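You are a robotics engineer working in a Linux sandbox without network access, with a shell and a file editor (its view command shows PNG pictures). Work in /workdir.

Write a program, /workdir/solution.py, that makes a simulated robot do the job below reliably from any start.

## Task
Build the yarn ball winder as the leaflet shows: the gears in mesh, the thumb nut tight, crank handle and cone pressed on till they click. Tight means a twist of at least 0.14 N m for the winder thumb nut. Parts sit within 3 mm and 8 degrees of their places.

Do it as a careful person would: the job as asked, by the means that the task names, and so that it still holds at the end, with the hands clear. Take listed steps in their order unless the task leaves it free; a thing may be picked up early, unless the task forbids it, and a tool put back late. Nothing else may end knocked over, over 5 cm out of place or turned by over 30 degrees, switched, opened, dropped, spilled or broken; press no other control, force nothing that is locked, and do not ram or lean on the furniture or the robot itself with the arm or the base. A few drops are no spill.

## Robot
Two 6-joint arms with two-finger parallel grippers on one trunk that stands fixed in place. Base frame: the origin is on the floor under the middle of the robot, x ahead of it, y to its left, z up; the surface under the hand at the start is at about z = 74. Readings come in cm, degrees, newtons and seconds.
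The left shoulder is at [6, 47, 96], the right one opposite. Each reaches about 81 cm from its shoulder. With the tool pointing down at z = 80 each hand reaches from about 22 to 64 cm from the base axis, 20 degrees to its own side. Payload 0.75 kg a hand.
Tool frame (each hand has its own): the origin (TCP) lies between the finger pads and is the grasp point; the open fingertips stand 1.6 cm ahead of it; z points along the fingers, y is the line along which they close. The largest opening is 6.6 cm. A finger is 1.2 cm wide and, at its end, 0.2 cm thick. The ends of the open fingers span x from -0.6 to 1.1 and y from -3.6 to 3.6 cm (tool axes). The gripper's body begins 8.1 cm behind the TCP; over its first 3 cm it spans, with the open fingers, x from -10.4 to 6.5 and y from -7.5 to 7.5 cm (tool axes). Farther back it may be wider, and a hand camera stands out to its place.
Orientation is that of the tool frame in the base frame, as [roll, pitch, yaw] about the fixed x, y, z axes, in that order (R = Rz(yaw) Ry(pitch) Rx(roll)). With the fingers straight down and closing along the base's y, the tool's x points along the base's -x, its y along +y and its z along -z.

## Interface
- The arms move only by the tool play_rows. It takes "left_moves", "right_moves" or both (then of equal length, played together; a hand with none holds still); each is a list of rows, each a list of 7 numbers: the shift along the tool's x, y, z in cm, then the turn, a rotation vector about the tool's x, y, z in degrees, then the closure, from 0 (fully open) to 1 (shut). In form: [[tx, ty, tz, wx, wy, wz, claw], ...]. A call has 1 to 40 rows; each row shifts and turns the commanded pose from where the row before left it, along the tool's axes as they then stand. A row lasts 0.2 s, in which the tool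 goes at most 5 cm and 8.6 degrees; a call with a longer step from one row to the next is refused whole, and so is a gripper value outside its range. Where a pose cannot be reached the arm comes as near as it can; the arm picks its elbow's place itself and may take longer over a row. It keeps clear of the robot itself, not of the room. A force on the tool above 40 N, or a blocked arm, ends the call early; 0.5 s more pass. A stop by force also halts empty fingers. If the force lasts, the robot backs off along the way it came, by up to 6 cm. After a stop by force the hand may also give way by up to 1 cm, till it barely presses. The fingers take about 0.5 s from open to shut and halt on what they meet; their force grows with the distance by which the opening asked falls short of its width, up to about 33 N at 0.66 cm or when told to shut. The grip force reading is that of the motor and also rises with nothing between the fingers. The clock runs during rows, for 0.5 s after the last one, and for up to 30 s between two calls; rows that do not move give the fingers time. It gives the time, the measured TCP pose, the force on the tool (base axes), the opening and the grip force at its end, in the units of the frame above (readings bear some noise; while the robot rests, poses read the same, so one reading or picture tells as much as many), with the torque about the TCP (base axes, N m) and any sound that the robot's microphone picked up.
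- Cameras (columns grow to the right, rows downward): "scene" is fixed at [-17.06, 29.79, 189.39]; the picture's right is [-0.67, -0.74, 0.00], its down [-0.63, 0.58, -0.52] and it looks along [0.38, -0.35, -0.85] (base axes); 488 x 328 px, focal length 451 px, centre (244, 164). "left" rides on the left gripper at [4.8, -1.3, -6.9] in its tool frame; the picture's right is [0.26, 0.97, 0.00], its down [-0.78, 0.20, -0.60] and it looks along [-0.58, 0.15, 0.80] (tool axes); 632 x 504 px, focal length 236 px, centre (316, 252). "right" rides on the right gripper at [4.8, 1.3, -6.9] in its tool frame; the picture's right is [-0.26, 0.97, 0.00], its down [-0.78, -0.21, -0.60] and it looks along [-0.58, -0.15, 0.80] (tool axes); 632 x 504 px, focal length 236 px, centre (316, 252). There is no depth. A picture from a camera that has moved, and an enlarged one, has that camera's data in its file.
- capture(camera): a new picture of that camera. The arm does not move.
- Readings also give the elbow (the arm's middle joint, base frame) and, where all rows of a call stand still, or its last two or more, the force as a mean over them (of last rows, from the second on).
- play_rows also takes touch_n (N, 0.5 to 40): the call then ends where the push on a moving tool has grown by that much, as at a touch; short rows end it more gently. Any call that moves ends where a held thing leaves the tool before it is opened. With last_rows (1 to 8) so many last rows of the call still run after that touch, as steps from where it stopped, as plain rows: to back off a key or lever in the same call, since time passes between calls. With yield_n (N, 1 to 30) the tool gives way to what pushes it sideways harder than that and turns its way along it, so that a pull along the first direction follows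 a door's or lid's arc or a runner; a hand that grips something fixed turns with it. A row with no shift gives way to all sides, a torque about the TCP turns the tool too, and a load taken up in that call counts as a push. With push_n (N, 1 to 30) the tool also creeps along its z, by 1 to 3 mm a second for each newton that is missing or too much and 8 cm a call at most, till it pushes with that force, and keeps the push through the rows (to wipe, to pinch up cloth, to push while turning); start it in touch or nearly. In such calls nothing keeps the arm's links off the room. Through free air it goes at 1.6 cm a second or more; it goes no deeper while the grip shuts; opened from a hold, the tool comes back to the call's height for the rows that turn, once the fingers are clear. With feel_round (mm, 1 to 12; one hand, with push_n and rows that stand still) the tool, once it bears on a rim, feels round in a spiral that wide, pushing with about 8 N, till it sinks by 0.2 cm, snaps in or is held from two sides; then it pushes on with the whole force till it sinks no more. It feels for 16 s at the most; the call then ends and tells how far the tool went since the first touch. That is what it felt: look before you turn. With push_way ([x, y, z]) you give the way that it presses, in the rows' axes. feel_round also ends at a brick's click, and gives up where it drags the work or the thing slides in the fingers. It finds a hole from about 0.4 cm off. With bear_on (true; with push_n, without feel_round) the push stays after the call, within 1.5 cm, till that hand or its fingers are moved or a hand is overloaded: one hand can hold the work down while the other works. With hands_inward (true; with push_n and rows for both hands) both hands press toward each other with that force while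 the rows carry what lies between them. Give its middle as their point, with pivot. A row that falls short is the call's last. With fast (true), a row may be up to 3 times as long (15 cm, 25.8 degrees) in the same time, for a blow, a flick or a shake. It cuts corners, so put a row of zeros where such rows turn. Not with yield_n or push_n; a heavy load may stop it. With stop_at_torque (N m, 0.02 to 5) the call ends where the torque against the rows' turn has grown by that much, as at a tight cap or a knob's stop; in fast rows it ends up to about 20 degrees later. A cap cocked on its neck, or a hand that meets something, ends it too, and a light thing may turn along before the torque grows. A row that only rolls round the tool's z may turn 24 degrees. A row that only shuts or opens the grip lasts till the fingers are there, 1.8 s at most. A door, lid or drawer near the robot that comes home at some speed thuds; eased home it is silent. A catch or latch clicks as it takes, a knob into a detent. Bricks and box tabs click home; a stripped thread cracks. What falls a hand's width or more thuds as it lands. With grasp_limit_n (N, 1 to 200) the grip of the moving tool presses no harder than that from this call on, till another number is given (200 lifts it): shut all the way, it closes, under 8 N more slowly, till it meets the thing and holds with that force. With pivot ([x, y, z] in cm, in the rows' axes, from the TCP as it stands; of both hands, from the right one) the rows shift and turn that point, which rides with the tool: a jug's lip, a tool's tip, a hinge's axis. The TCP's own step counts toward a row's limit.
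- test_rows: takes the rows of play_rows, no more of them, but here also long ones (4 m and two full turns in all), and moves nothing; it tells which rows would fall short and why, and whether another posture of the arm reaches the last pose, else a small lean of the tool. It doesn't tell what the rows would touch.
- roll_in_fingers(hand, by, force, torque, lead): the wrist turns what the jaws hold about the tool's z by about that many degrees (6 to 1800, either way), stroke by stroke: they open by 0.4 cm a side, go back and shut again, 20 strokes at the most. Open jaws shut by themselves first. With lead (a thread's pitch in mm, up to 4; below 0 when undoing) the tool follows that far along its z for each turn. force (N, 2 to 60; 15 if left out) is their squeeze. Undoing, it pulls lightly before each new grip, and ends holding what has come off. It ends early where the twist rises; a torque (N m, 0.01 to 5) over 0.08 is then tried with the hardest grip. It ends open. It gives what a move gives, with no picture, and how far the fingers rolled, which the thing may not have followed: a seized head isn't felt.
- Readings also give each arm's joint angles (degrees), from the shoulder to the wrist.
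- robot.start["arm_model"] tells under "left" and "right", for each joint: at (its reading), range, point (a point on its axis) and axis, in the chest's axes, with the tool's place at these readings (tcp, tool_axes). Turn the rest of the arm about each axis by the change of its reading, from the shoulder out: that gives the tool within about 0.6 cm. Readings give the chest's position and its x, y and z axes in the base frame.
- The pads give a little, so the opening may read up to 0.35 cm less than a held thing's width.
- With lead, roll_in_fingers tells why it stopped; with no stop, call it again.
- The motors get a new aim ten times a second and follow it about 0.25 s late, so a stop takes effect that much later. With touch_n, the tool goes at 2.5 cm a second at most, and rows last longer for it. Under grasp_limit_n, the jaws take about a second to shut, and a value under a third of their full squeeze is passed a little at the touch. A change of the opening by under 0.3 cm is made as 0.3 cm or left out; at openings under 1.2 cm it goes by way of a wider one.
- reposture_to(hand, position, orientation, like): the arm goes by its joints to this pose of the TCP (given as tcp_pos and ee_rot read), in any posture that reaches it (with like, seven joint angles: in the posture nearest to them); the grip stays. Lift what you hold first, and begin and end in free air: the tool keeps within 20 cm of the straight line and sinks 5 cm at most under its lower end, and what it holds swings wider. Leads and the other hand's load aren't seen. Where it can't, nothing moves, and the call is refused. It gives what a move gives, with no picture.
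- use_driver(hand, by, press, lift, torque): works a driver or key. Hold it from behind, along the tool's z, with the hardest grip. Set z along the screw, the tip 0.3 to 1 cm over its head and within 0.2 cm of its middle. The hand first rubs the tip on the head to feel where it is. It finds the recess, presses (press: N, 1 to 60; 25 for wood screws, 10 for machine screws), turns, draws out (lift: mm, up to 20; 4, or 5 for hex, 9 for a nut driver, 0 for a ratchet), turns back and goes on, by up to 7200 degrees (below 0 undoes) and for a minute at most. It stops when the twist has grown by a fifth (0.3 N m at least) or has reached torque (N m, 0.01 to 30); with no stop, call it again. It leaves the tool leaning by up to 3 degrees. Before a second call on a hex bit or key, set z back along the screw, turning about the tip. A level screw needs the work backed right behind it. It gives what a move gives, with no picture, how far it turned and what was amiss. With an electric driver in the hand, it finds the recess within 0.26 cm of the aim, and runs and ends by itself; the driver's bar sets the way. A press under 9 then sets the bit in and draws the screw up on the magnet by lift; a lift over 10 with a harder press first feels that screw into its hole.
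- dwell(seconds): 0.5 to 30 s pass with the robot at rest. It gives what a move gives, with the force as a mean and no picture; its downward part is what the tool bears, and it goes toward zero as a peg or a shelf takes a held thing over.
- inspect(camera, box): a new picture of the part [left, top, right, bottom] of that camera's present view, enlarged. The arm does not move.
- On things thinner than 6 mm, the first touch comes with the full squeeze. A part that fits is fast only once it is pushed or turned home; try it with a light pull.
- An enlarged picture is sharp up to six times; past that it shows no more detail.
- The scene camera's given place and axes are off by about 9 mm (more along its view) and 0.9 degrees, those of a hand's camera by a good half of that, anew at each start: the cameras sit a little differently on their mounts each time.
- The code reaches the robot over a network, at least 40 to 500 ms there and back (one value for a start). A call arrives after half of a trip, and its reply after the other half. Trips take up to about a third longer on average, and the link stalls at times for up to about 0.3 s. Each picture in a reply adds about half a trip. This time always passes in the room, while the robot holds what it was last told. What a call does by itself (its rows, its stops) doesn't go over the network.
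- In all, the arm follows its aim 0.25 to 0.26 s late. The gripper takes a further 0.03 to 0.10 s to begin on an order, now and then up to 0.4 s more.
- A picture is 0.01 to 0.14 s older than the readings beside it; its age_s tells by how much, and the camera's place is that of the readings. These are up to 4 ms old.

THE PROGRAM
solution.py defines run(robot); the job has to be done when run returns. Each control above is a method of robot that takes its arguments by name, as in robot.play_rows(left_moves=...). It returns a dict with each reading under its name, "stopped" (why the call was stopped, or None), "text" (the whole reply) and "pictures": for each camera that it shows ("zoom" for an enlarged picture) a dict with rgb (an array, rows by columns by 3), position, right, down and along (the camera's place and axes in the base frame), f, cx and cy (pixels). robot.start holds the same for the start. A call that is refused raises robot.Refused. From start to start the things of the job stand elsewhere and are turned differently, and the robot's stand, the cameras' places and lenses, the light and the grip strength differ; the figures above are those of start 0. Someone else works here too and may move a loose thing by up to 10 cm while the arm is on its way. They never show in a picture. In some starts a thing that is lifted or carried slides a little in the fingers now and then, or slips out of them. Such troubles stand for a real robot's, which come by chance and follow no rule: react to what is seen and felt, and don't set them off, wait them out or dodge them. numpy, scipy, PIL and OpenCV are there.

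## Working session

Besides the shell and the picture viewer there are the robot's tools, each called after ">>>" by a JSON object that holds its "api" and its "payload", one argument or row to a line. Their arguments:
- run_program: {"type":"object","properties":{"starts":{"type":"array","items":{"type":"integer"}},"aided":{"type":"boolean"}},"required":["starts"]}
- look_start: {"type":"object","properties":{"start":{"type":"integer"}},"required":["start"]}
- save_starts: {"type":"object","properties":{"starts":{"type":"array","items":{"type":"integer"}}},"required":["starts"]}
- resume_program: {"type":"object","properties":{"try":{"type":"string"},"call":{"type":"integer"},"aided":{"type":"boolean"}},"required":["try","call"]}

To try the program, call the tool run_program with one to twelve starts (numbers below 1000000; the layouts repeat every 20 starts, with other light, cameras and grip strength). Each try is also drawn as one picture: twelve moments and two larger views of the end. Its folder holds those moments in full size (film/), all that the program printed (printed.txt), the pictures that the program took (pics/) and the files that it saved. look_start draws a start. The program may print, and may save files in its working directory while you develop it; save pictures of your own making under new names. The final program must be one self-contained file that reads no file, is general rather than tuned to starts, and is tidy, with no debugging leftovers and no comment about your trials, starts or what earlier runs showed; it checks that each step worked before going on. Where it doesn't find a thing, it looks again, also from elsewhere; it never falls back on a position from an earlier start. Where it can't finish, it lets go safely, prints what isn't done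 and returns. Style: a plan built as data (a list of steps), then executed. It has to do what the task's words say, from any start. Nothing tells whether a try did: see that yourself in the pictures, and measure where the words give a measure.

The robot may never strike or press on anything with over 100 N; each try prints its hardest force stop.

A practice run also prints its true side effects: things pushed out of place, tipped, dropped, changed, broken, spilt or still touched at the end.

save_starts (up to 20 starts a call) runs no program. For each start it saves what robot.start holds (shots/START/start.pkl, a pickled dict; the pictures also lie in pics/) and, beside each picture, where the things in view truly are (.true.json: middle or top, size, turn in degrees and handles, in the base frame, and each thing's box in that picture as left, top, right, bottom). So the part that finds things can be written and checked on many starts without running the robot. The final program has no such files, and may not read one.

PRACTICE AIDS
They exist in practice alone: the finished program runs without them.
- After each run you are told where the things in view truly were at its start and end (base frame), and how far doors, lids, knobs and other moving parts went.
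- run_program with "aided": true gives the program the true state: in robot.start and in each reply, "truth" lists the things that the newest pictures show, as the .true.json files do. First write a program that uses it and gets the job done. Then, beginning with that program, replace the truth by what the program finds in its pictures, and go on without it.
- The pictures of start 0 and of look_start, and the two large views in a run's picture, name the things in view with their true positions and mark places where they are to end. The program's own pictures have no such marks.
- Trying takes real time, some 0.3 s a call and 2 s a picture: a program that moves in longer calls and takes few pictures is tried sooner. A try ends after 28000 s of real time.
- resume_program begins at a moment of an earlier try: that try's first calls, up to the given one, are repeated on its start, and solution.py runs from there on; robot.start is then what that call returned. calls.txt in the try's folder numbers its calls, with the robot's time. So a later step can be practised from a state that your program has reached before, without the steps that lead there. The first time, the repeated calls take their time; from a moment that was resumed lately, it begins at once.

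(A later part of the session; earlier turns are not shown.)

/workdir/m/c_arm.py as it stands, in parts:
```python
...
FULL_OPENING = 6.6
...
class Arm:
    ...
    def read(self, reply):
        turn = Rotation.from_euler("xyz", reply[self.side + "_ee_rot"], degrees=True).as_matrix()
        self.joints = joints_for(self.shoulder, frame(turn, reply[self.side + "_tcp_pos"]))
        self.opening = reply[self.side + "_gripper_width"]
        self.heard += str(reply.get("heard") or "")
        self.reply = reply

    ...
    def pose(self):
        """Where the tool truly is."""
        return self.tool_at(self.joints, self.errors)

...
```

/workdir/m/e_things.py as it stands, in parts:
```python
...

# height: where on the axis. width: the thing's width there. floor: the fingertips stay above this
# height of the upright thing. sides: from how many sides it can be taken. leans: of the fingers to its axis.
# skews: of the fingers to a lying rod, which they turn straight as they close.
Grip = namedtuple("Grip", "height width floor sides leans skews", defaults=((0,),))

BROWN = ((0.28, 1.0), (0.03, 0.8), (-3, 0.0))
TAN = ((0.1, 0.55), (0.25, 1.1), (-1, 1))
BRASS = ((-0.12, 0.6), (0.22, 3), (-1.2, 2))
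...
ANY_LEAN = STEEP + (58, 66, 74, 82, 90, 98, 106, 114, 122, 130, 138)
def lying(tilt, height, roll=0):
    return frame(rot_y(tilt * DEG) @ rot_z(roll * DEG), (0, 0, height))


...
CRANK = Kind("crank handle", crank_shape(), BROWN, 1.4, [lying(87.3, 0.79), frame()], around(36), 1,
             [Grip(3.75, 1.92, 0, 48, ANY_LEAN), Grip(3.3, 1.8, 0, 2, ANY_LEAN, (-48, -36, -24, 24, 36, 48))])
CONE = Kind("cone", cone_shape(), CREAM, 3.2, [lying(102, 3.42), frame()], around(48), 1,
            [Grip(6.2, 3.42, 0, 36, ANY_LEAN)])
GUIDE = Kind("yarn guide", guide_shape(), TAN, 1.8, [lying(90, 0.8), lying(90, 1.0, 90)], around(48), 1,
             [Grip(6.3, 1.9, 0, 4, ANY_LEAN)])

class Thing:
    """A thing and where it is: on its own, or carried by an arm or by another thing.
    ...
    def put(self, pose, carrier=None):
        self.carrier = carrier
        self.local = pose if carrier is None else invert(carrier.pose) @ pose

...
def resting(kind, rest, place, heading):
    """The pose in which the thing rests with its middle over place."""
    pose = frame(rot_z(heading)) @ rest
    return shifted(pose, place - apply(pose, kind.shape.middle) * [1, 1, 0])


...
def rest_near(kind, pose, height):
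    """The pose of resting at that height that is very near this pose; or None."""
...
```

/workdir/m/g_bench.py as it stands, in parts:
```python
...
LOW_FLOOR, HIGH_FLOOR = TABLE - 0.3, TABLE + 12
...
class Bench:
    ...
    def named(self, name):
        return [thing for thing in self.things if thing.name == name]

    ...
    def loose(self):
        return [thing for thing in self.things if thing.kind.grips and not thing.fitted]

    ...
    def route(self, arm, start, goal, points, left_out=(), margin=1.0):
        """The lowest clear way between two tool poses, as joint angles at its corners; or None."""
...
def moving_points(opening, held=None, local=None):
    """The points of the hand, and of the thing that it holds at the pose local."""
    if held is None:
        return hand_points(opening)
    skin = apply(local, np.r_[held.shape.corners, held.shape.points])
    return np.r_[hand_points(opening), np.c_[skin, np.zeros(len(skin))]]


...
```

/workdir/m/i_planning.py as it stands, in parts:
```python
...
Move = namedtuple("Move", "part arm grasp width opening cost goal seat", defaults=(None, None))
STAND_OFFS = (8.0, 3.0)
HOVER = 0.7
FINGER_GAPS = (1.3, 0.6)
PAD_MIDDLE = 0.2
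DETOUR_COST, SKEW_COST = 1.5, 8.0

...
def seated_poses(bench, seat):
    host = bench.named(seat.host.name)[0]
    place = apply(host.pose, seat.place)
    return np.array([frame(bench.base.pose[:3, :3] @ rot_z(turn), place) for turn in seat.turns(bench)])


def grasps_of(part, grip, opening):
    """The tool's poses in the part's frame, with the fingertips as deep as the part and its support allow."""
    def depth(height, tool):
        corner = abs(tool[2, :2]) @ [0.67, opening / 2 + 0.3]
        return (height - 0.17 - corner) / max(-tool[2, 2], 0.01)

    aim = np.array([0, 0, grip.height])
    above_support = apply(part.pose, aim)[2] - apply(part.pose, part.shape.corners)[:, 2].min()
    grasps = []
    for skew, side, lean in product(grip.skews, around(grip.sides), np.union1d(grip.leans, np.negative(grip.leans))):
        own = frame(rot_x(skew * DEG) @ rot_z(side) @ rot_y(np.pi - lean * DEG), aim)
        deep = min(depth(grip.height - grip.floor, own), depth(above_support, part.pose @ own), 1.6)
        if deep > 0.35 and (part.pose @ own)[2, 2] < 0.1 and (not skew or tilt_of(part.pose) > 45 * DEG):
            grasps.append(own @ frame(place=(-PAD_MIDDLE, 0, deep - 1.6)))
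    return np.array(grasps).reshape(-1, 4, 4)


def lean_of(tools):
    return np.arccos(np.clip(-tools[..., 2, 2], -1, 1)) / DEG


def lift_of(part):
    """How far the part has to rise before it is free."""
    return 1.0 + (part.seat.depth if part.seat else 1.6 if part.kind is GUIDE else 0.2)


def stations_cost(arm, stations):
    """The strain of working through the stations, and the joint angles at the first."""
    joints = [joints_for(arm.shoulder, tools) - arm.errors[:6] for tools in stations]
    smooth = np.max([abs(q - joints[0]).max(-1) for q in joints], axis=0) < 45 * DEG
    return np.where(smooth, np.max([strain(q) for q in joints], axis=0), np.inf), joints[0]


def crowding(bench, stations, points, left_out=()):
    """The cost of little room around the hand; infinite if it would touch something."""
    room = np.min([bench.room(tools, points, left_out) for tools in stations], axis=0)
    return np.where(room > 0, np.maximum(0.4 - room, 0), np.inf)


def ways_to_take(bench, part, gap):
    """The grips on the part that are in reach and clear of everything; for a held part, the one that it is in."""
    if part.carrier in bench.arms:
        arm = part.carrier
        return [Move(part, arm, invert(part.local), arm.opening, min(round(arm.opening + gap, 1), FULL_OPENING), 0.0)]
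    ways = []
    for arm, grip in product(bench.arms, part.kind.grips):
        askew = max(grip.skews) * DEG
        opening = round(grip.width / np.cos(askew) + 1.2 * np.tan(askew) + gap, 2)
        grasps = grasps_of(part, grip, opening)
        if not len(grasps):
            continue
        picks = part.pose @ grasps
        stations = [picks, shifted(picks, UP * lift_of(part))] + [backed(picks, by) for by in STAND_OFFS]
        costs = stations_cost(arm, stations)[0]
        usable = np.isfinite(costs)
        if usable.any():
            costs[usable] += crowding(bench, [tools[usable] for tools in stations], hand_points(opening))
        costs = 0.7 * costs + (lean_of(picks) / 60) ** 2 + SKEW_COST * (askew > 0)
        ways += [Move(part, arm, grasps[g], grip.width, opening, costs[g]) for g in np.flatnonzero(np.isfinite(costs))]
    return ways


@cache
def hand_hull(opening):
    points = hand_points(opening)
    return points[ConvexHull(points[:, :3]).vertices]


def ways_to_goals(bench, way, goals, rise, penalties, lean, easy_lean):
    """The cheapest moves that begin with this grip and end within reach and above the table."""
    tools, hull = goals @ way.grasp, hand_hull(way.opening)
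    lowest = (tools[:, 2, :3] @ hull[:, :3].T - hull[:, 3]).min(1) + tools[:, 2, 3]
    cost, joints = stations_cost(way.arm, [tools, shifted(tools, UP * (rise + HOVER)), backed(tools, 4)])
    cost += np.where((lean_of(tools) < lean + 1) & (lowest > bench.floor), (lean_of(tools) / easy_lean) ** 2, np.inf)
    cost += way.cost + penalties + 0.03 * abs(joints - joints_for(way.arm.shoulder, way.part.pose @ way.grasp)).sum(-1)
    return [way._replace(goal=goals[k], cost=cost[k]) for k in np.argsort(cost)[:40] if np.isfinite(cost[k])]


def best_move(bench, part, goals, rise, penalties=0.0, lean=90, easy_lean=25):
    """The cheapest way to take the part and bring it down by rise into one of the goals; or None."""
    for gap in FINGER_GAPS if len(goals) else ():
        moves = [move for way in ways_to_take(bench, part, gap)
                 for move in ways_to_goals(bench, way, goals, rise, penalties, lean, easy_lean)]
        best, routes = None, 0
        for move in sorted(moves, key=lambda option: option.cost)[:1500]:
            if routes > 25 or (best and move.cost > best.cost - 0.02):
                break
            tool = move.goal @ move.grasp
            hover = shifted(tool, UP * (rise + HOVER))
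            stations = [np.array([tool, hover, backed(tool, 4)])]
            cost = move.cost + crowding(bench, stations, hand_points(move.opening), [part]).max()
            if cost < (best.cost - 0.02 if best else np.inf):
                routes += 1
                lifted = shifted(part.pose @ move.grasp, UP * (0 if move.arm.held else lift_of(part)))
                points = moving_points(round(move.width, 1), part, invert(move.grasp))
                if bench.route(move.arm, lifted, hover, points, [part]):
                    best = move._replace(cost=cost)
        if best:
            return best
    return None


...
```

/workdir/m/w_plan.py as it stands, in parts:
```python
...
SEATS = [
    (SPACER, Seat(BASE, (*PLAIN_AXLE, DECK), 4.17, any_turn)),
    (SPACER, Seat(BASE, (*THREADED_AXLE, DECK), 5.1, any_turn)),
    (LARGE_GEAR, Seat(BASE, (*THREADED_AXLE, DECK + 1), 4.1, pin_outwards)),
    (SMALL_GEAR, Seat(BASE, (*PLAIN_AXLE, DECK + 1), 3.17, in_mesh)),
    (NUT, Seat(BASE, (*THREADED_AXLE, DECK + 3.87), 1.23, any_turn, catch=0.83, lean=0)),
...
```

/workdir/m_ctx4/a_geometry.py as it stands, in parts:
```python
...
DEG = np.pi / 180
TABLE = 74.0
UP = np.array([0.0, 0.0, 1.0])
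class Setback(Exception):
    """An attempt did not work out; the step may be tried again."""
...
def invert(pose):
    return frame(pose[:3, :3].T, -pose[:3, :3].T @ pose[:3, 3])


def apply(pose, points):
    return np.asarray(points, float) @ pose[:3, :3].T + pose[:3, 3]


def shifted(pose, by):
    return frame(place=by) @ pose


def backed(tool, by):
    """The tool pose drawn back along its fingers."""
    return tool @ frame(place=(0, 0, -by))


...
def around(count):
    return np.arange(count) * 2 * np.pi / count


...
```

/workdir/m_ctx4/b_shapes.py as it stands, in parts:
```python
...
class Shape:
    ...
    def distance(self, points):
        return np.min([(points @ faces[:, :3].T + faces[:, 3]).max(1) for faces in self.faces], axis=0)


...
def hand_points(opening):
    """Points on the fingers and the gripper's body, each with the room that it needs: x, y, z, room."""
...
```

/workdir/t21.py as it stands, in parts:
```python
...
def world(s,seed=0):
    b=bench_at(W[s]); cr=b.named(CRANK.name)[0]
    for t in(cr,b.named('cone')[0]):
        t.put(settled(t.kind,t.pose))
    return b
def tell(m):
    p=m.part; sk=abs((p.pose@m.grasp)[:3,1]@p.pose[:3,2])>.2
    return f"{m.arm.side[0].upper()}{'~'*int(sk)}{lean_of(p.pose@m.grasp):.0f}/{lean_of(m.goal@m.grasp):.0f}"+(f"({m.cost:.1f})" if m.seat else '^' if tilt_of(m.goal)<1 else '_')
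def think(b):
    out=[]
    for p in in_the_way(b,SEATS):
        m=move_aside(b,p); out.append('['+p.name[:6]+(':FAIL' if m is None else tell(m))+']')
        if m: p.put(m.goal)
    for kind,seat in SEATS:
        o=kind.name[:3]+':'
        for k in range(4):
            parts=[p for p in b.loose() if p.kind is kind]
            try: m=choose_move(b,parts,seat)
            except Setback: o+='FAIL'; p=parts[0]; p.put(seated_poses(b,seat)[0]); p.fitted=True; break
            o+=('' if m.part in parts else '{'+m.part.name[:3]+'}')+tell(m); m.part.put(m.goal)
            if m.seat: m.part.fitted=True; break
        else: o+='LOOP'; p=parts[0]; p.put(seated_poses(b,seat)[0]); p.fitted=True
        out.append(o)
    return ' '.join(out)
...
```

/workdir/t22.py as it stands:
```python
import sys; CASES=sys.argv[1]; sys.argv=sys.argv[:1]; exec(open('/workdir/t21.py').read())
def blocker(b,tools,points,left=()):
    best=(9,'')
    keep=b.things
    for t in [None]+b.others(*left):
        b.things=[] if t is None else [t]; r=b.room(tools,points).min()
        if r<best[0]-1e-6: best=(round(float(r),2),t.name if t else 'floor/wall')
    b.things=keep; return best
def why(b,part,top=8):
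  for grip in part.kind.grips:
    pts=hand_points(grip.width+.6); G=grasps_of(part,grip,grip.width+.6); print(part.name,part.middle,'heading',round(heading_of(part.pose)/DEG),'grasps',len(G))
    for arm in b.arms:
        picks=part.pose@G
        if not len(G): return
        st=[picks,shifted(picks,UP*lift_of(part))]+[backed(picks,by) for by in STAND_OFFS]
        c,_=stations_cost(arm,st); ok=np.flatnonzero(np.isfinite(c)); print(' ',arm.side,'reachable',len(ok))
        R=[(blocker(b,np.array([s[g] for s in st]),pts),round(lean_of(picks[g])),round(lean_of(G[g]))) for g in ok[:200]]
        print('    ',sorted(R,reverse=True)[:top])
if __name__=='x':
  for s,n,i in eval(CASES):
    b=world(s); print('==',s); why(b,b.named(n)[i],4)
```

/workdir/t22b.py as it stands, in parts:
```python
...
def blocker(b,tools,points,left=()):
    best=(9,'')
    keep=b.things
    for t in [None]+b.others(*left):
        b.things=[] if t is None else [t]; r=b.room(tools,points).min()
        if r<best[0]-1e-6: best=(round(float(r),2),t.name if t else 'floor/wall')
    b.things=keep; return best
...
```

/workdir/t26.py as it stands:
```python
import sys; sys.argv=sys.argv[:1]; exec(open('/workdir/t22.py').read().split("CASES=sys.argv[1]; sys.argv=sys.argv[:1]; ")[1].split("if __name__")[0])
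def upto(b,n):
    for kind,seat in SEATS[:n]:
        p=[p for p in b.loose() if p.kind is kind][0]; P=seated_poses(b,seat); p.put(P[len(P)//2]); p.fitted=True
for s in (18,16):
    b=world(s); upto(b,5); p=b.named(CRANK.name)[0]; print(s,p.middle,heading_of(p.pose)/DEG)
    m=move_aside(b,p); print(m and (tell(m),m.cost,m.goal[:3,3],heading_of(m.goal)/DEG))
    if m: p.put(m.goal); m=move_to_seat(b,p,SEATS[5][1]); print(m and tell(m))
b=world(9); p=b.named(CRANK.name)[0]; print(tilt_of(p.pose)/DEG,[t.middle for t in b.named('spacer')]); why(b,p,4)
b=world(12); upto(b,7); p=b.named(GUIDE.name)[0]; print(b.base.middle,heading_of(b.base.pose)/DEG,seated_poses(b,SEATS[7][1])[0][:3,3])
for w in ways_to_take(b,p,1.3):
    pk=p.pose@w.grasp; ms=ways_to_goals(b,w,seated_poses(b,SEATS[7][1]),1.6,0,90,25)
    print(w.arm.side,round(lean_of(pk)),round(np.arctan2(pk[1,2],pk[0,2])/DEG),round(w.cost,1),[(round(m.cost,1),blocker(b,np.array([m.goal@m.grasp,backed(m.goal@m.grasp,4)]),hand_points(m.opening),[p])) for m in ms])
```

View /workdir/v/m.png

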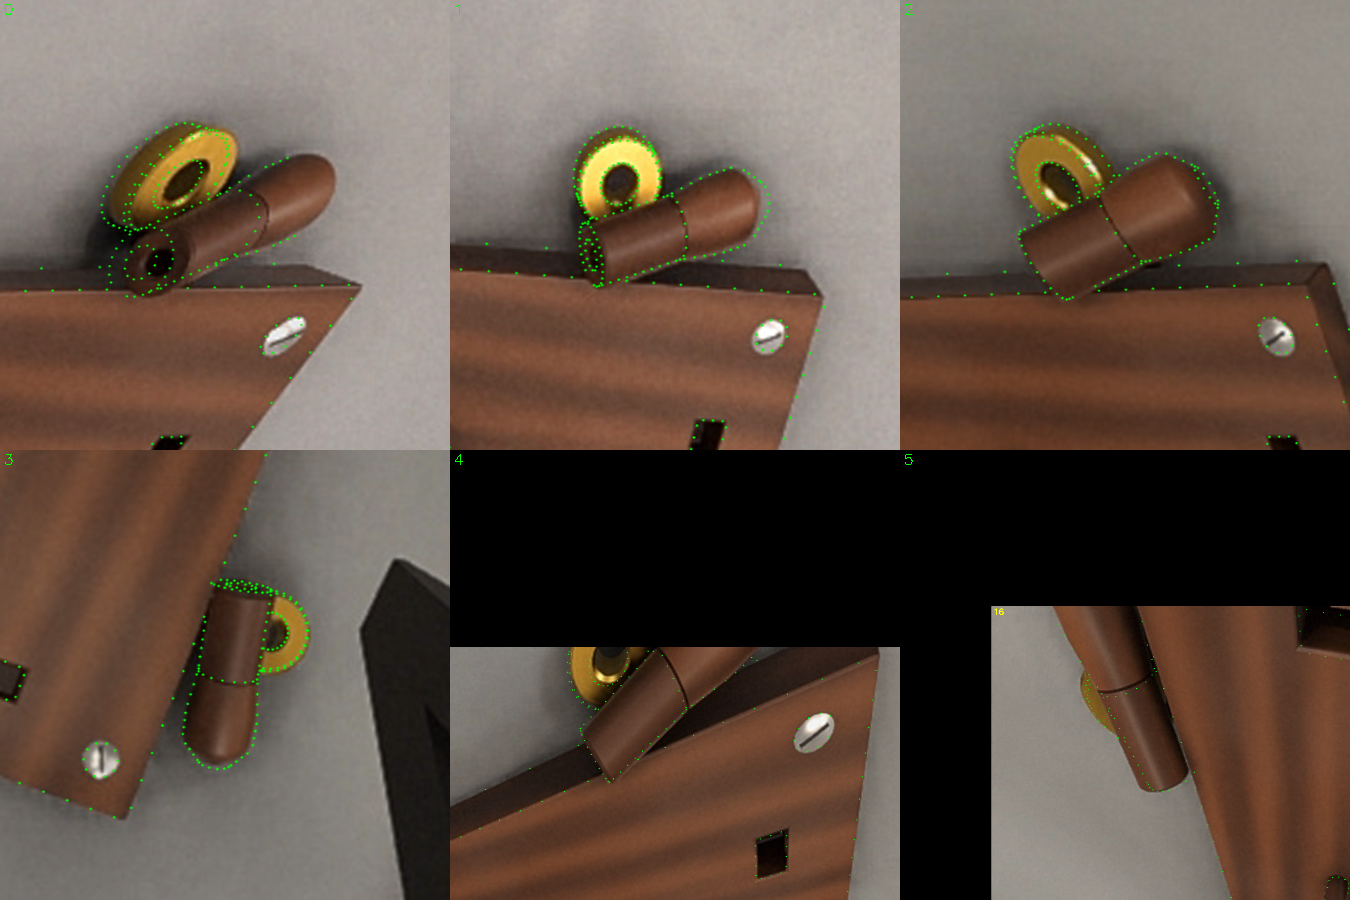

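```bash
cd /workdir && python - <<'E'
p='m/e_things.py'; s=open(p).read()
a=s.index("# height: where on the axis"); b=s.index("BROWN =")
s=s[:a]+'''# height: where on the axis. width: the thing's width there. floor: the fingertips stay above this
# height of the upright thing. sides: from how many sides it can be taken. leans: of the fingers to its axis.
# skews: of the fingers to a lying rod. spare: the further opening that this needs.
# depth: how far the fingertips reach past the axis at most. cost: how much the grip is to be avoided.
Grip = namedtuple("Grip", "height width floor sides leans skews spare depth cost", defaults=((0,), 0, 1.6, 0))

'''+s[b:]
s=s.replace("[Grip(3.75, 1.92, 0, 48, ANY_LEAN), Grip(3.3, 1.8, 0, 2, ANY_LEAN, (-48, -36, -24, 24, 36, 48))])",
"""[Grip(3.75, 1.92, 0, 48, ANY_LEAN), Grip(2.45, 4.9, -9, 2, ANY_LEAN, skews=(90,), cost=4),
              Grip(3.3, 1.8, 0, 2, ANY_LEAN, skews=(-48, -36, -24, 24, 36, 48), spare=2.2, cost=8)])""")
s=s.replace("[Grip(6.3, 1.9, 0, 4, ANY_LEAN)])","[Grip(6.3, 1.9, 0, 4, ANY_LEAN), Grip(6.3, 1.9, 0, 4, ANY_LEAN, depth=0.5, cost=1)])")
open(p,'w').write(s)
p='m/i_planning.py'; s=open(p).read()
s=s.replace("depth(above_support, part.pose @ own), 1.6)","depth(above_support, part.pose @ own), grip.depth)")
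s=s.replace("DETOUR_COST, SKEW_COST = 1.5, 8.0","DETOUR_COST, DEAD_END_COST = 1.5, 12.0")
a=s.index("def ways_to_take"); b=s.index("@cache\ndef hand_hull")
s=s[:a]+'''def taking_costs(bench, arm, picks, lift, points, left_out=()):
    """For each tool pose, the cost of closing in on it and lifting a part from there."""
    stations = [picks, shifted(picks, UP * lift)] + [backed(picks, by) for by in STAND_OFFS]
    costs = stations_cost(arm, stations)[0]
    usable = np.isfinite(costs)
    if usable.any():
        costs[usable] += crowding(bench, [tools[usable] for tools in stations], points, left_out)
    return 0.7 * costs + (lean_of(picks) / 60) ** 2


def grips_on(bench, part, gap):
    """All the ways in which a hand could grip the part as it lies, whatever is around it."""
    for grip in part.kind.grips:
        opening = round(grip.width + grip.spare + gap, 2)
        grasps = grasps_of(part, grip, opening)
        for arm in bench.arms if len(grasps) else ():
            yield Move(part, arm, grasps, grip.width, opening, grip.cost)


def ways_to_take(bench, part, gap):
    """The grips on the part that are in reach and clear of everything; for a held part, the one that it is in."""
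    if part.carrier in bench.arms:
        arm = part.carrier
        return [Move(part, arm, invert(part.local), arm.opening, min(round(arm.opening + gap, 1), FULL_OPENING), 0.0)]
    ways = []
    for grips in grips_on(bench, part, gap):
        costs = taking_costs(bench, grips.arm, part.pose @ grips.grasp, lift_of(part), hand_points(grips.opening))
        ways += [grips._replace(grasp=grasp, cost=grips.cost + cost)
                 for grasp, cost in zip(grips.grasp, costs) if np.isfinite(cost)]
    return ways


'''+s[b:]
a=s.index("def best_move")
s=s[:a]+'''def placing_cost(bench, move, rise):
    """The move's cost, with that of the crowding where it ends."""
    tool = move.goal @ move.grasp
    stations = np.array([tool, shifted(tool, UP * (rise + HOVER)), backed(tool, 4)])
    return move.cost + crowding(bench, [stations], hand_points(move.opening), [move.part]).max()


def has_route(bench, move, rise):
    part = move.part
    lifted = shifted(part.pose @ move.grasp, UP * (0 if move.arm.held else lift_of(part)))
    points = moving_points(round(move.width, 1), part, invert(move.grasp))
    return bench.route(move.arm, lifted, shifted(move.goal @ move.grasp, UP * (rise + HOVER)), points, [part])


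def best_move(bench, part, goals, rise, penalties=0.0, lean=90, easy_lean=25):
    """The cheapest way to take the part and bring it down by rise into one of the goals; or None."""
    best = None
    for gap, surcharge in FINGER_GAPS:
        if not len(goals) or (best and best.cost < surcharge + 2):
            break
        moves = [move for way in ways_to_take(bench, part, gap)
                 for move in ways_to_goals(bench, way, goals, rise, penalties + surcharge, lean, easy_lean)]
        routes = 0
        for move in sorted(moves, key=lambda option: option.cost)[:1500]:
            to_beat = best.cost - 0.02 if best else np.inf
            if routes > 25 or move.cost > to_beat:
                break
            move = move._replace(cost=placing_cost(bench, move, rise))
            if move.cost < to_beat:
                routes += 1
                best = move if has_route(bench, move, rise) else best
    return best


def move_to_seat(bench, part, seat):
    move = best_move(bench, part, seated_poses(bench, seat), seat.depth, lean=seat.lean)
    return move and move._replace(seat=seat)


def onward_costs(bench, part, poses, seat):
    """For poses in which the part rests alike, the cost of bringing it from there to the seat."""
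    there, goals = Thing(part.kind, poses[0]), seated_poses(bench, seat)
    costs = np.full(len(poses), np.inf)
    for grips in grips_on(bench, there, FINGER_GAPS[0][0]):
        if grips.cost:
            continue
        moves = [move._replace(part=part) for grasp in grips.grasp
                 for move in ways_to_goals(bench, grips._replace(grasp=grasp), goals, seat.depth, 0, seat.lean, 25, 3)]
        good = {}
        for move in sorted(moves, key=lambda option: option.cost)[:150]:
            lean = round(lean_of(move.grasp)), np.sign(move.grasp[2, 0]), part.kind is GUIDE and round(move.grasp[0, 1])
            if len(good) < 6 and lean not in good and np.isfinite(placing_cost(bench, move, seat.depth)):
                good[lean] = move
        for move in good.values():
            costs = np.minimum(costs, move.cost + taking_costs(bench, move.arm, poses @ move.grasp, lift_of(there),
                                                               hand_points(move.opening)[::5], [part]))
    return costs


def resting_places(bench, part, seat):
    """Poses on free parts of the table, each with the cost of going on from there."""
    kind, shoulder = part.kind, bench.arms[0].shoulder
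    places = np.array([[x, y, TABLE] for x in np.arange(26, 60, 2.5) for y in np.arange(-52, 12, 2.5)])
    gaps = np.min([thing.shape.distance(apply(invert(thing.pose), places + UP * height))
                   for thing in bench.others(part) for height in (0.5, 4)], axis=0) - kind.shape.radius
    costs = 0.3 * np.maximum(5 - gaps, 0) + 0.012 * np.linalg.norm(places - part.middle, axis=1)
    remote = (np.maximum(abs(np.linalg.norm((places - shoulder)[:, :2], axis=1) - 43) - 5, 0) / 8) ** 2
    chosen = []
    for index in np.argsort(costs + 0.3 * remote):
        if gaps[index] > 1.5 and all(np.linalg.norm(places[index] - places[other]) > 3 for other in chosen):
            chosen.append(index)
    chosen = np.repeat(chosen[:50], 12).astype(int)
    goals, penalties = np.zeros((0, 4, 4)), np.zeros(0)
    for rest in kind.rests if len(chosen) else ():
        poses = np.array([resting(kind, rest, places[index], n * 30 * DEG) for n, index in enumerate(chosen)])
        onward = np.minimum(onward_costs(bench, part, poses, seat) if seat else np.inf, DEAD_END_COST + remote[chosen])
        goals, penalties = np.r_[goals, poses], np.r_[penalties, costs[chosen] + onward]
    return goals, penalties


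def move_aside(bench, part, places):
    return best_move(bench, part, places[0], 0.6, places[1], easy_lean=60)


def next_move(bench, part, seat):
    """The move to the seat; or to a halt on the table, if that makes the seat much easier to reach; or None."""
    direct = move_to_seat(bench, part, seat)
    if direct and (direct.cost < DETOUR_COST + 1 or part.kind is GUIDE):
        return direct
    aside = move_aside(bench, part, resting_places(bench, part, seat))
    return aside if aside and (not direct or aside.cost + DETOUR_COST - 1 < direct.cost) else direct


def choose_move(bench, parts, seat):
    """The best move for one of the parts; failing that, a move that takes a neighbour out of the way."""
    held = [thing for thing in bench.loose() if thing.carrier in bench.arms]
    moves = [next_move(bench, part, seat) for part in parts if part in held or not held]
    if not any(moves):
        others = held or [thing for thing in bench.loose() if thing not in parts and thing.kind is not GUIDE
                          and min(gap_between(thing, other) for other in [*parts, bench.base]) < 4]
        moves = [move_aside(bench, thing, resting_places(bench, thing, None)) for thing in others]
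    if not any(moves):
        raise Setback(f"there is no way to move the {parts[0].name}")
    return min(filter(None, moves), key=lambda move: move.cost)


def gap_between(a, b):
    skins = [apply(invert(one.pose) @ other.pose, np.r_[other.shape.corners, other.shape.points])
             for one, other in ((a, b), (b, a))]
    return min(a.shape.distance(skins[0]).min(), b.shape.distance(skins[1]).min())


def in_the_way(bench, part, stand_ins):
    """Whether the part lies on something, or the stand-ins would touch it or shut it in."""
    if rest_near(part.kind, part.pose, TABLE) is None:
        return True
    return bool(stand_ins) and (min(gap_between(part, other) for other in stand_ins) < 1
                                or not move_aside(bench, part, resting_places(bench, part, None)))


def clearing_move(bench, seats):
    """Builds the winder in thought; returns a move for the first part that has to make room, or None."""
    things, stand_ins = bench.things, []
    for kind, seat in seats:
        for part in [thing for thing in bench.loose() if thing.kind is kind and kind is not GUIDE]:
            bench.things = stand_ins + things
            places = in_the_way(bench, part, stand_ins) and resting_places(bench, part, seat)
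            bench.things = things
            move = places and move_aside(bench, part, places)
            if move:
                return move
        bench.things = stand_ins + things
        poses = seated_poses(bench, seat)
        bench.things = things
        stand_ins.append(Thing(kind, poses[len(poses) // 2]))
    return None
'''
s=s.replace("FINGER_GAPS = (1.3, 0.6)","FINGER_GAPS = ((1.3, 0.0), (0.6, 3.0))")
s=s.replace("def ways_to_goals(bench, way, goals, rise, penalties, lean, easy_lean):","def ways_to_goals(bench, way, goals, rise, penalties, lean, easy_lean, count=40):").replace("np.argsort(cost)[:40]","np.argsort(cost)[:count]")
open(p,'w').write(s)
p='t21.py'; s=open(p).read()
a=s.index("    for p in in_the_way"); b=s.index("    for kind,seat in SEATS")
s=s[:a]+"""    for k in range(4):
        m=clearing_move(b,SEATS)
        if not m: break
        out.append('['+m.part.name[:6]+tell(m)+']'); m.part.put(m.goal)
"""+s[b:]
s=s.replace("'~'*int(sk)","'~'*int(sk)+'='*(m.width>4.5)")
open(p,'w').write(s)
E
(python t21.py "range(0,20,2)" > /tmp/a.txt 2>&1 & python t21.py "range(1,20,2)" > /tmp/b.txt 2>&1 &) ; sleep 560;  sort -n /tmp/a.txt /tmp/b.txt
```

```text
0 [crank L41/46^] spa:R8/8(0.8) spa:R16/16(1.6) lar:R0/0(0.3) sma:R16/16(1.2) thu:R0/0(0.3) cra:R0/0(0.2) con:R50/52^R0/0(0.1) yar:L8/8(0.4) 84s
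1 spa:R16/16(1.9) spa:R24/24(2.4) lar:R0/0(0.4) sma:R40/40^R8/8(0.6) thu:R0/0(1.2) cra:L35/52^R0/0(0.2) con:R15/15_L45/58^R8/8(0.3) yar:L24/24(1.9) 56s
2 spa:R0/0(0.5) spa:R8/8(0.9) lar:R0/0(0.4) sma:R24/24(2.0) thu:R0/0(0.3) cra:R35/52^R0/0(0.2) con:R51/52^R0/0(0.1) yar:L15/16(1.0) 137s
3 spa:R8/8(0.9) spa:R8/8(1.1) lar:R0/0(0.4) sma:R16/16(1.4) thu:R0/0(0.4) cra:R~30/30_L35/52^R0/0(0.2) con:R36/82^R0/0(0.3) yar:L24/24(1.8) 53s
4 [coneR36/66^] spa:R0/0(0.7) spa:R32/32^R0/0(0.6) lar:R0/0(0.3) sma:R0/0(0.5) thu:R24/24^R0/0(0.1) cra:R35/52^R0/0(0.2) con:R0/0(0.2) yar:L40/40(4.0) 69s
5 [small R46/46^] spa:R8/8(1.3) spa:L24/24^R0/0(0.8) lar:R0/0(0.5) sma:R8/8(1.0) thu:R0/0(0.9) cra:R15/74(12.7) con:R50/52^R16/16(0.8) yar:L40/40(4.2) 67s
6 spa:R0/0(0.8) spa:L0/0^R0/0(0.7) lar:R0/0(0.3) sma:R8/8(1.0) thu:R16/16^R0/0(0.1) cra:R35/52^R0/0(0.2) con:R48/58^R0/0(0.3) yar:L16/16(0.9) 64s
7 spa:R8/8(0.8) spa:R16/16(1.4) lar:R8/8(0.6) sma:L0/0^R8/8(0.6) thu:R0/0(0.2) cra:R~36/66(19.5) con:R45/58^R8/8(0.4) yar:L24/24(1.9) 45s
8 spa:R0/0(0.7) spa:R0/0(0.9) lar:R0/0(0.3) sma:R8/8(0.7) thu:R0/0(0.2) cra:L~42/51^R0/0(0.2) con:R36/66^R0/0(0.1) yar:L32/32(2.6) 58s
9 spa:L24/24^R8/8(0.9) spa:{lar}R8/8^{thu}R8/8^FAIL lar:R0/0(0.4) sma:R8/8(0.6) thu:R0/0(0.2) cra:FAIL con:R51/52^R8/8(0.4) yar:L24/24(2.3) 84s
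10 spa:R0/0(0.6) spa:R8/8(0.8) lar:R0/0(0.3) sma:R0/0(0.4) thu:R0/0(0.1) cra:R35/52^R0/0(0.2) con:R45/58^R0/0(0.1) yar:L16/16(1.6) 53s
11 [crank R21/66^] spa:R0/0(0.6) spa:R0/0(0.6) lar:R1/0(0.4) sma:R8/8(0.6) thu:R0/0(0.3) cra:R0/0(0.2) con:R37/66^R0/0(0.1) yar:L25/24(1.9) 84s
12 spa:R0/0(0.6) spa:R0/0(0.7) lar:R0/0(0.5) sma:R24/24(2.2) thu:R0/0(0.1) cra:R21/66^R0/0(0.2) con:R45/58^R0/0(0.1) yar:FAIL 49s
13 spa:R8/8(0.9) spa:R0/0(0.6) lar:R0/0(0.3) sma:R8/8(0.6) thu:R0/0(0.2) cra:R5/82(12.7) con:R44/58^R8/8(0.4) yar:L24/24(2.0) 52s
15 [coneR22/82^] spa:R8/8(0.9) spa:L8/8^R0/0(0.6) lar:R0/0(0.3) sma:R0/0(0.4) thu:R8/8^R0/0(0.1) cra:L41/46^R0/0(0.2) con:R0/0(0.2) yar:L16/16(0.9) 78s
```

```bash
cd /workdir && pkill -f t21.py; cat > t28.py <<'E'
src=open('t26.py').read().split("for s in (18")[0]; exec(src)
def why2(b,p,gap,top=3):
    for g in grips_on(b,p,gap):
        picks=p.pose@g.grasp; st=[picks,shifted(picks,UP*lift_of(p))]+[backed(picks,by) for by in STAND_OFFS]
        ok=np.flatnonzero(np.isfinite(stations_cost(g.arm,st)[0]))
        print(g.arm.side,g.opening,g.cost,len(picks),len(ok),sorted([(blocker(b,np.array([s[k] for s in st]),hand_points(g.opening)),round(lean_of(picks[k]))) for k in ok],reverse=True)[:top])
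b=world(9); p=b.named(CRANK.name)[0]; why2(b,p,1.3); why2(b,p,.6)
b=world(13); upto(b,5); p=b.named(CRANK.name)[0]; t=time.time(); G,P=resting_places(b,p,SEATS[5][1]); print(time.time()-t,len(G),np.sort(P[:len(P)//2])[:60:5],np.sort(P[len(P)//2:])[:60:5])
b=world(12); upto(b,7); p=b.named(GUIDE.name)[0]; t=time.time(); G,P=resting_places(b,p,SEATS[7][1]); print(time.time()-t,len(G),np.sort(P[:len(P)//2])[:60:5],np.sort(P[len(P)//2:])[:60:5])
for w in ways_to_take(b,p,1.3):
    ms=ways_to_goals(b,w,G,.6,P,90,60,3)
    if ms: print(w.arm.side,round(lean_of(w.grasp)),round(w.cost,1),[(round(float(m.cost),1),round(lean_of(m.goal@m.grasp)),blocker(b,np.array([m.goal@m.grasp]),hand_points(m.opening),[p])) for m in ms])
E
python t28.py 2>&1 | cut -c1-220
```

```text
right 3.22 0 70 31 [((-0.54, 'base'), 15), ((-0.57, 'base'), 15), ((-0.58, 'base'), 16)]
left 3.22 0 70 37 [((-0.51, 'base'), 31), ((-0.53, 'base'), 31), ((-0.54, 'base'), 23)]
right 6.2 4 2 0 []
left 6.2 4 2 2 [((-0.24, 'base'), 14), ((-0.24, 'base'), 14)]
right 5.3 8 84 29 [((-0.76, 'base'), 12), ((-0.81, 'base'), 11), ((-0.98, 'base'), 28)]
left 5.3 8 84 36 [((-0.76, 'base'), 12), ((-0.76, 'base'), 12), ((-0.81, 'base'), 14)]
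right 2.52 0 94 41 [((-0.26, 'base'), 20), ((-0.26, 'base'), 20), ((-0.32, 'base'), 16)]
left 2.52 0 94 48 [((-0.19, 'base'), 39), ((-0.22, 'base'), 39), ((-0.26, 'base'), 20)]
right 5.5 4 6 2 [((-0.21, 'base'), 16), ((-0.22, 'base'), 16)]
left 5.5 4 6 6 [((-0.21, 'base'), 16), ((-0.22, 'base'), 16), ((-0.28, 'base'), 16)]
right 4.6 8 108 32 [((-0.7, 'base'), 18), ((-0.8, 'base'), 12), ((-0.91, 'base'), 22)]
left 4.6 8 108 46 [((-0.69, 'base'), 14), ((-0.73, 'base'), 11), ((-0.8, 'base'), 12)]
1.9645476341247559 1200 [12.156 12.156 12.156 12.176 12.176 12.193 12.193 12.193 12.217 12.217 12.231 12.231] [0.253 0.254 0.278 0.279 0.291 0.294 0.304 0.308 0.315 0.315 0.317 0.326]
0.756277322769165 1200 [8.198 8.254 8.285 8.335 8.371 8.461 8.497 8.543 8.626 8.66  8.686 8.767] [12.327 12.327 12.327 12.334 12.334 12.586 12.586 12.586 12.613 12.613 12.615 12.615]
```

```bash
cd /workdir && python - <<'E'
p='m/e_things.py'; s=open(p).read()
s=s.replace("[lying(90, 0.8), lying(90, 1.0, 90)], around(48), 1,","[lying(90, 0.8 + 0.2 * (n % 2), 90 * n) for n in range(4)],\n             around(48), 1,")
open(p,'w').write(s)
p='m/i_planning.py'; s=open(p).read()
s=s.replace('''    return np.array(grasps).reshape(-1, 4, 4)
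''','''    grasps = np.array(grasps).reshape(-1, 4, 4)
    return grasps[above_table(part.pose @ grasps, opening)]
''')
a=s.index("@cache\ndef hand_hull"); b=s.index("def ways_to_goals")
s=s[:a]+s[b:]
s=s.replace('''def grasps_of(''','''@cache
def hand_hull(opening):
    points = hand_points(opening)
    return points[ConvexHull(points[:, :3]).vertices]


def above_table(tools, opening):
    hull = hand_hull(opening)
    return (tools[:, 2, :3] @ hull[:, :3].T - hull[:, 3]).min(1) + tools[:, 2, 3] > LOW_FLOOR


def grasps_of(''')
s=s.replace('''    tools, hull = goals @ way.grasp, hand_hull(way.opening)
    lowest = (tools[:, 2, :3] @ hull[:, :3].T - hull[:, 3]).min(1) + tools[:, 2, 3]
''','''    tools = goals @ way.grasp
''')
s=s.replace("np.where((lean_of(tools) < lean + 1) & (lowest > bench.floor), (lean_of(tools) / easy_lean) ** 2, np.inf)","np.where((lean_of(tools) < lean + 1) & above_table(tools, way.opening), lean_cost(tools, easy_lean), np.inf)")
s=s.replace("return 0.7 * costs + (lean_of(picks) / 60) ** 2","return 0.7 * costs + lean_cost(picks, 60)")
s=s.replace('''def lift_of(''','''def lean_cost(tools, easy_lean):
    """Leaning costs a little, and soon a lot once the hand comes down near the table."""
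    return (lean_of(tools) / easy_lean) ** 2 + (np.maximum(lean_of(tools) - 50, 0) / 12) ** 2


def lift_of(''')
s=s.replace('''    """The cost of little room around the hand; infinite if it would touch something."""''','''    """The cost of little room around the hand: high if it may graze something, infinite if it would hit it."""''')
s=s.replace("return np.where(room > 0, np.maximum(0.4 - room, 0), np.inf)","return np.interp(room, (-0.3, -0.01, 0, 0.4), (25, 10, 0.4, 0), left=np.inf)")
s=s.replace("if len(good) < 6 and lean not in good and np.isfinite(placing_cost(bench, move, seat.depth)):","if len(good) < 8 and lean not in good and placing_cost(bench, move, seat.depth) < move.cost + 1:")
open(p,'w').write(s)
E
(python t21.py "[12,8,4,18,16,14,6,2,0,10]" > /tmp/a.txt 2>&1 & python t21.py "[9,13,5,7,3,1,11,15,17,19]" > /tmp/b.txt 2>&1 &) ; sleep 5; echo started
```

```text
started
```

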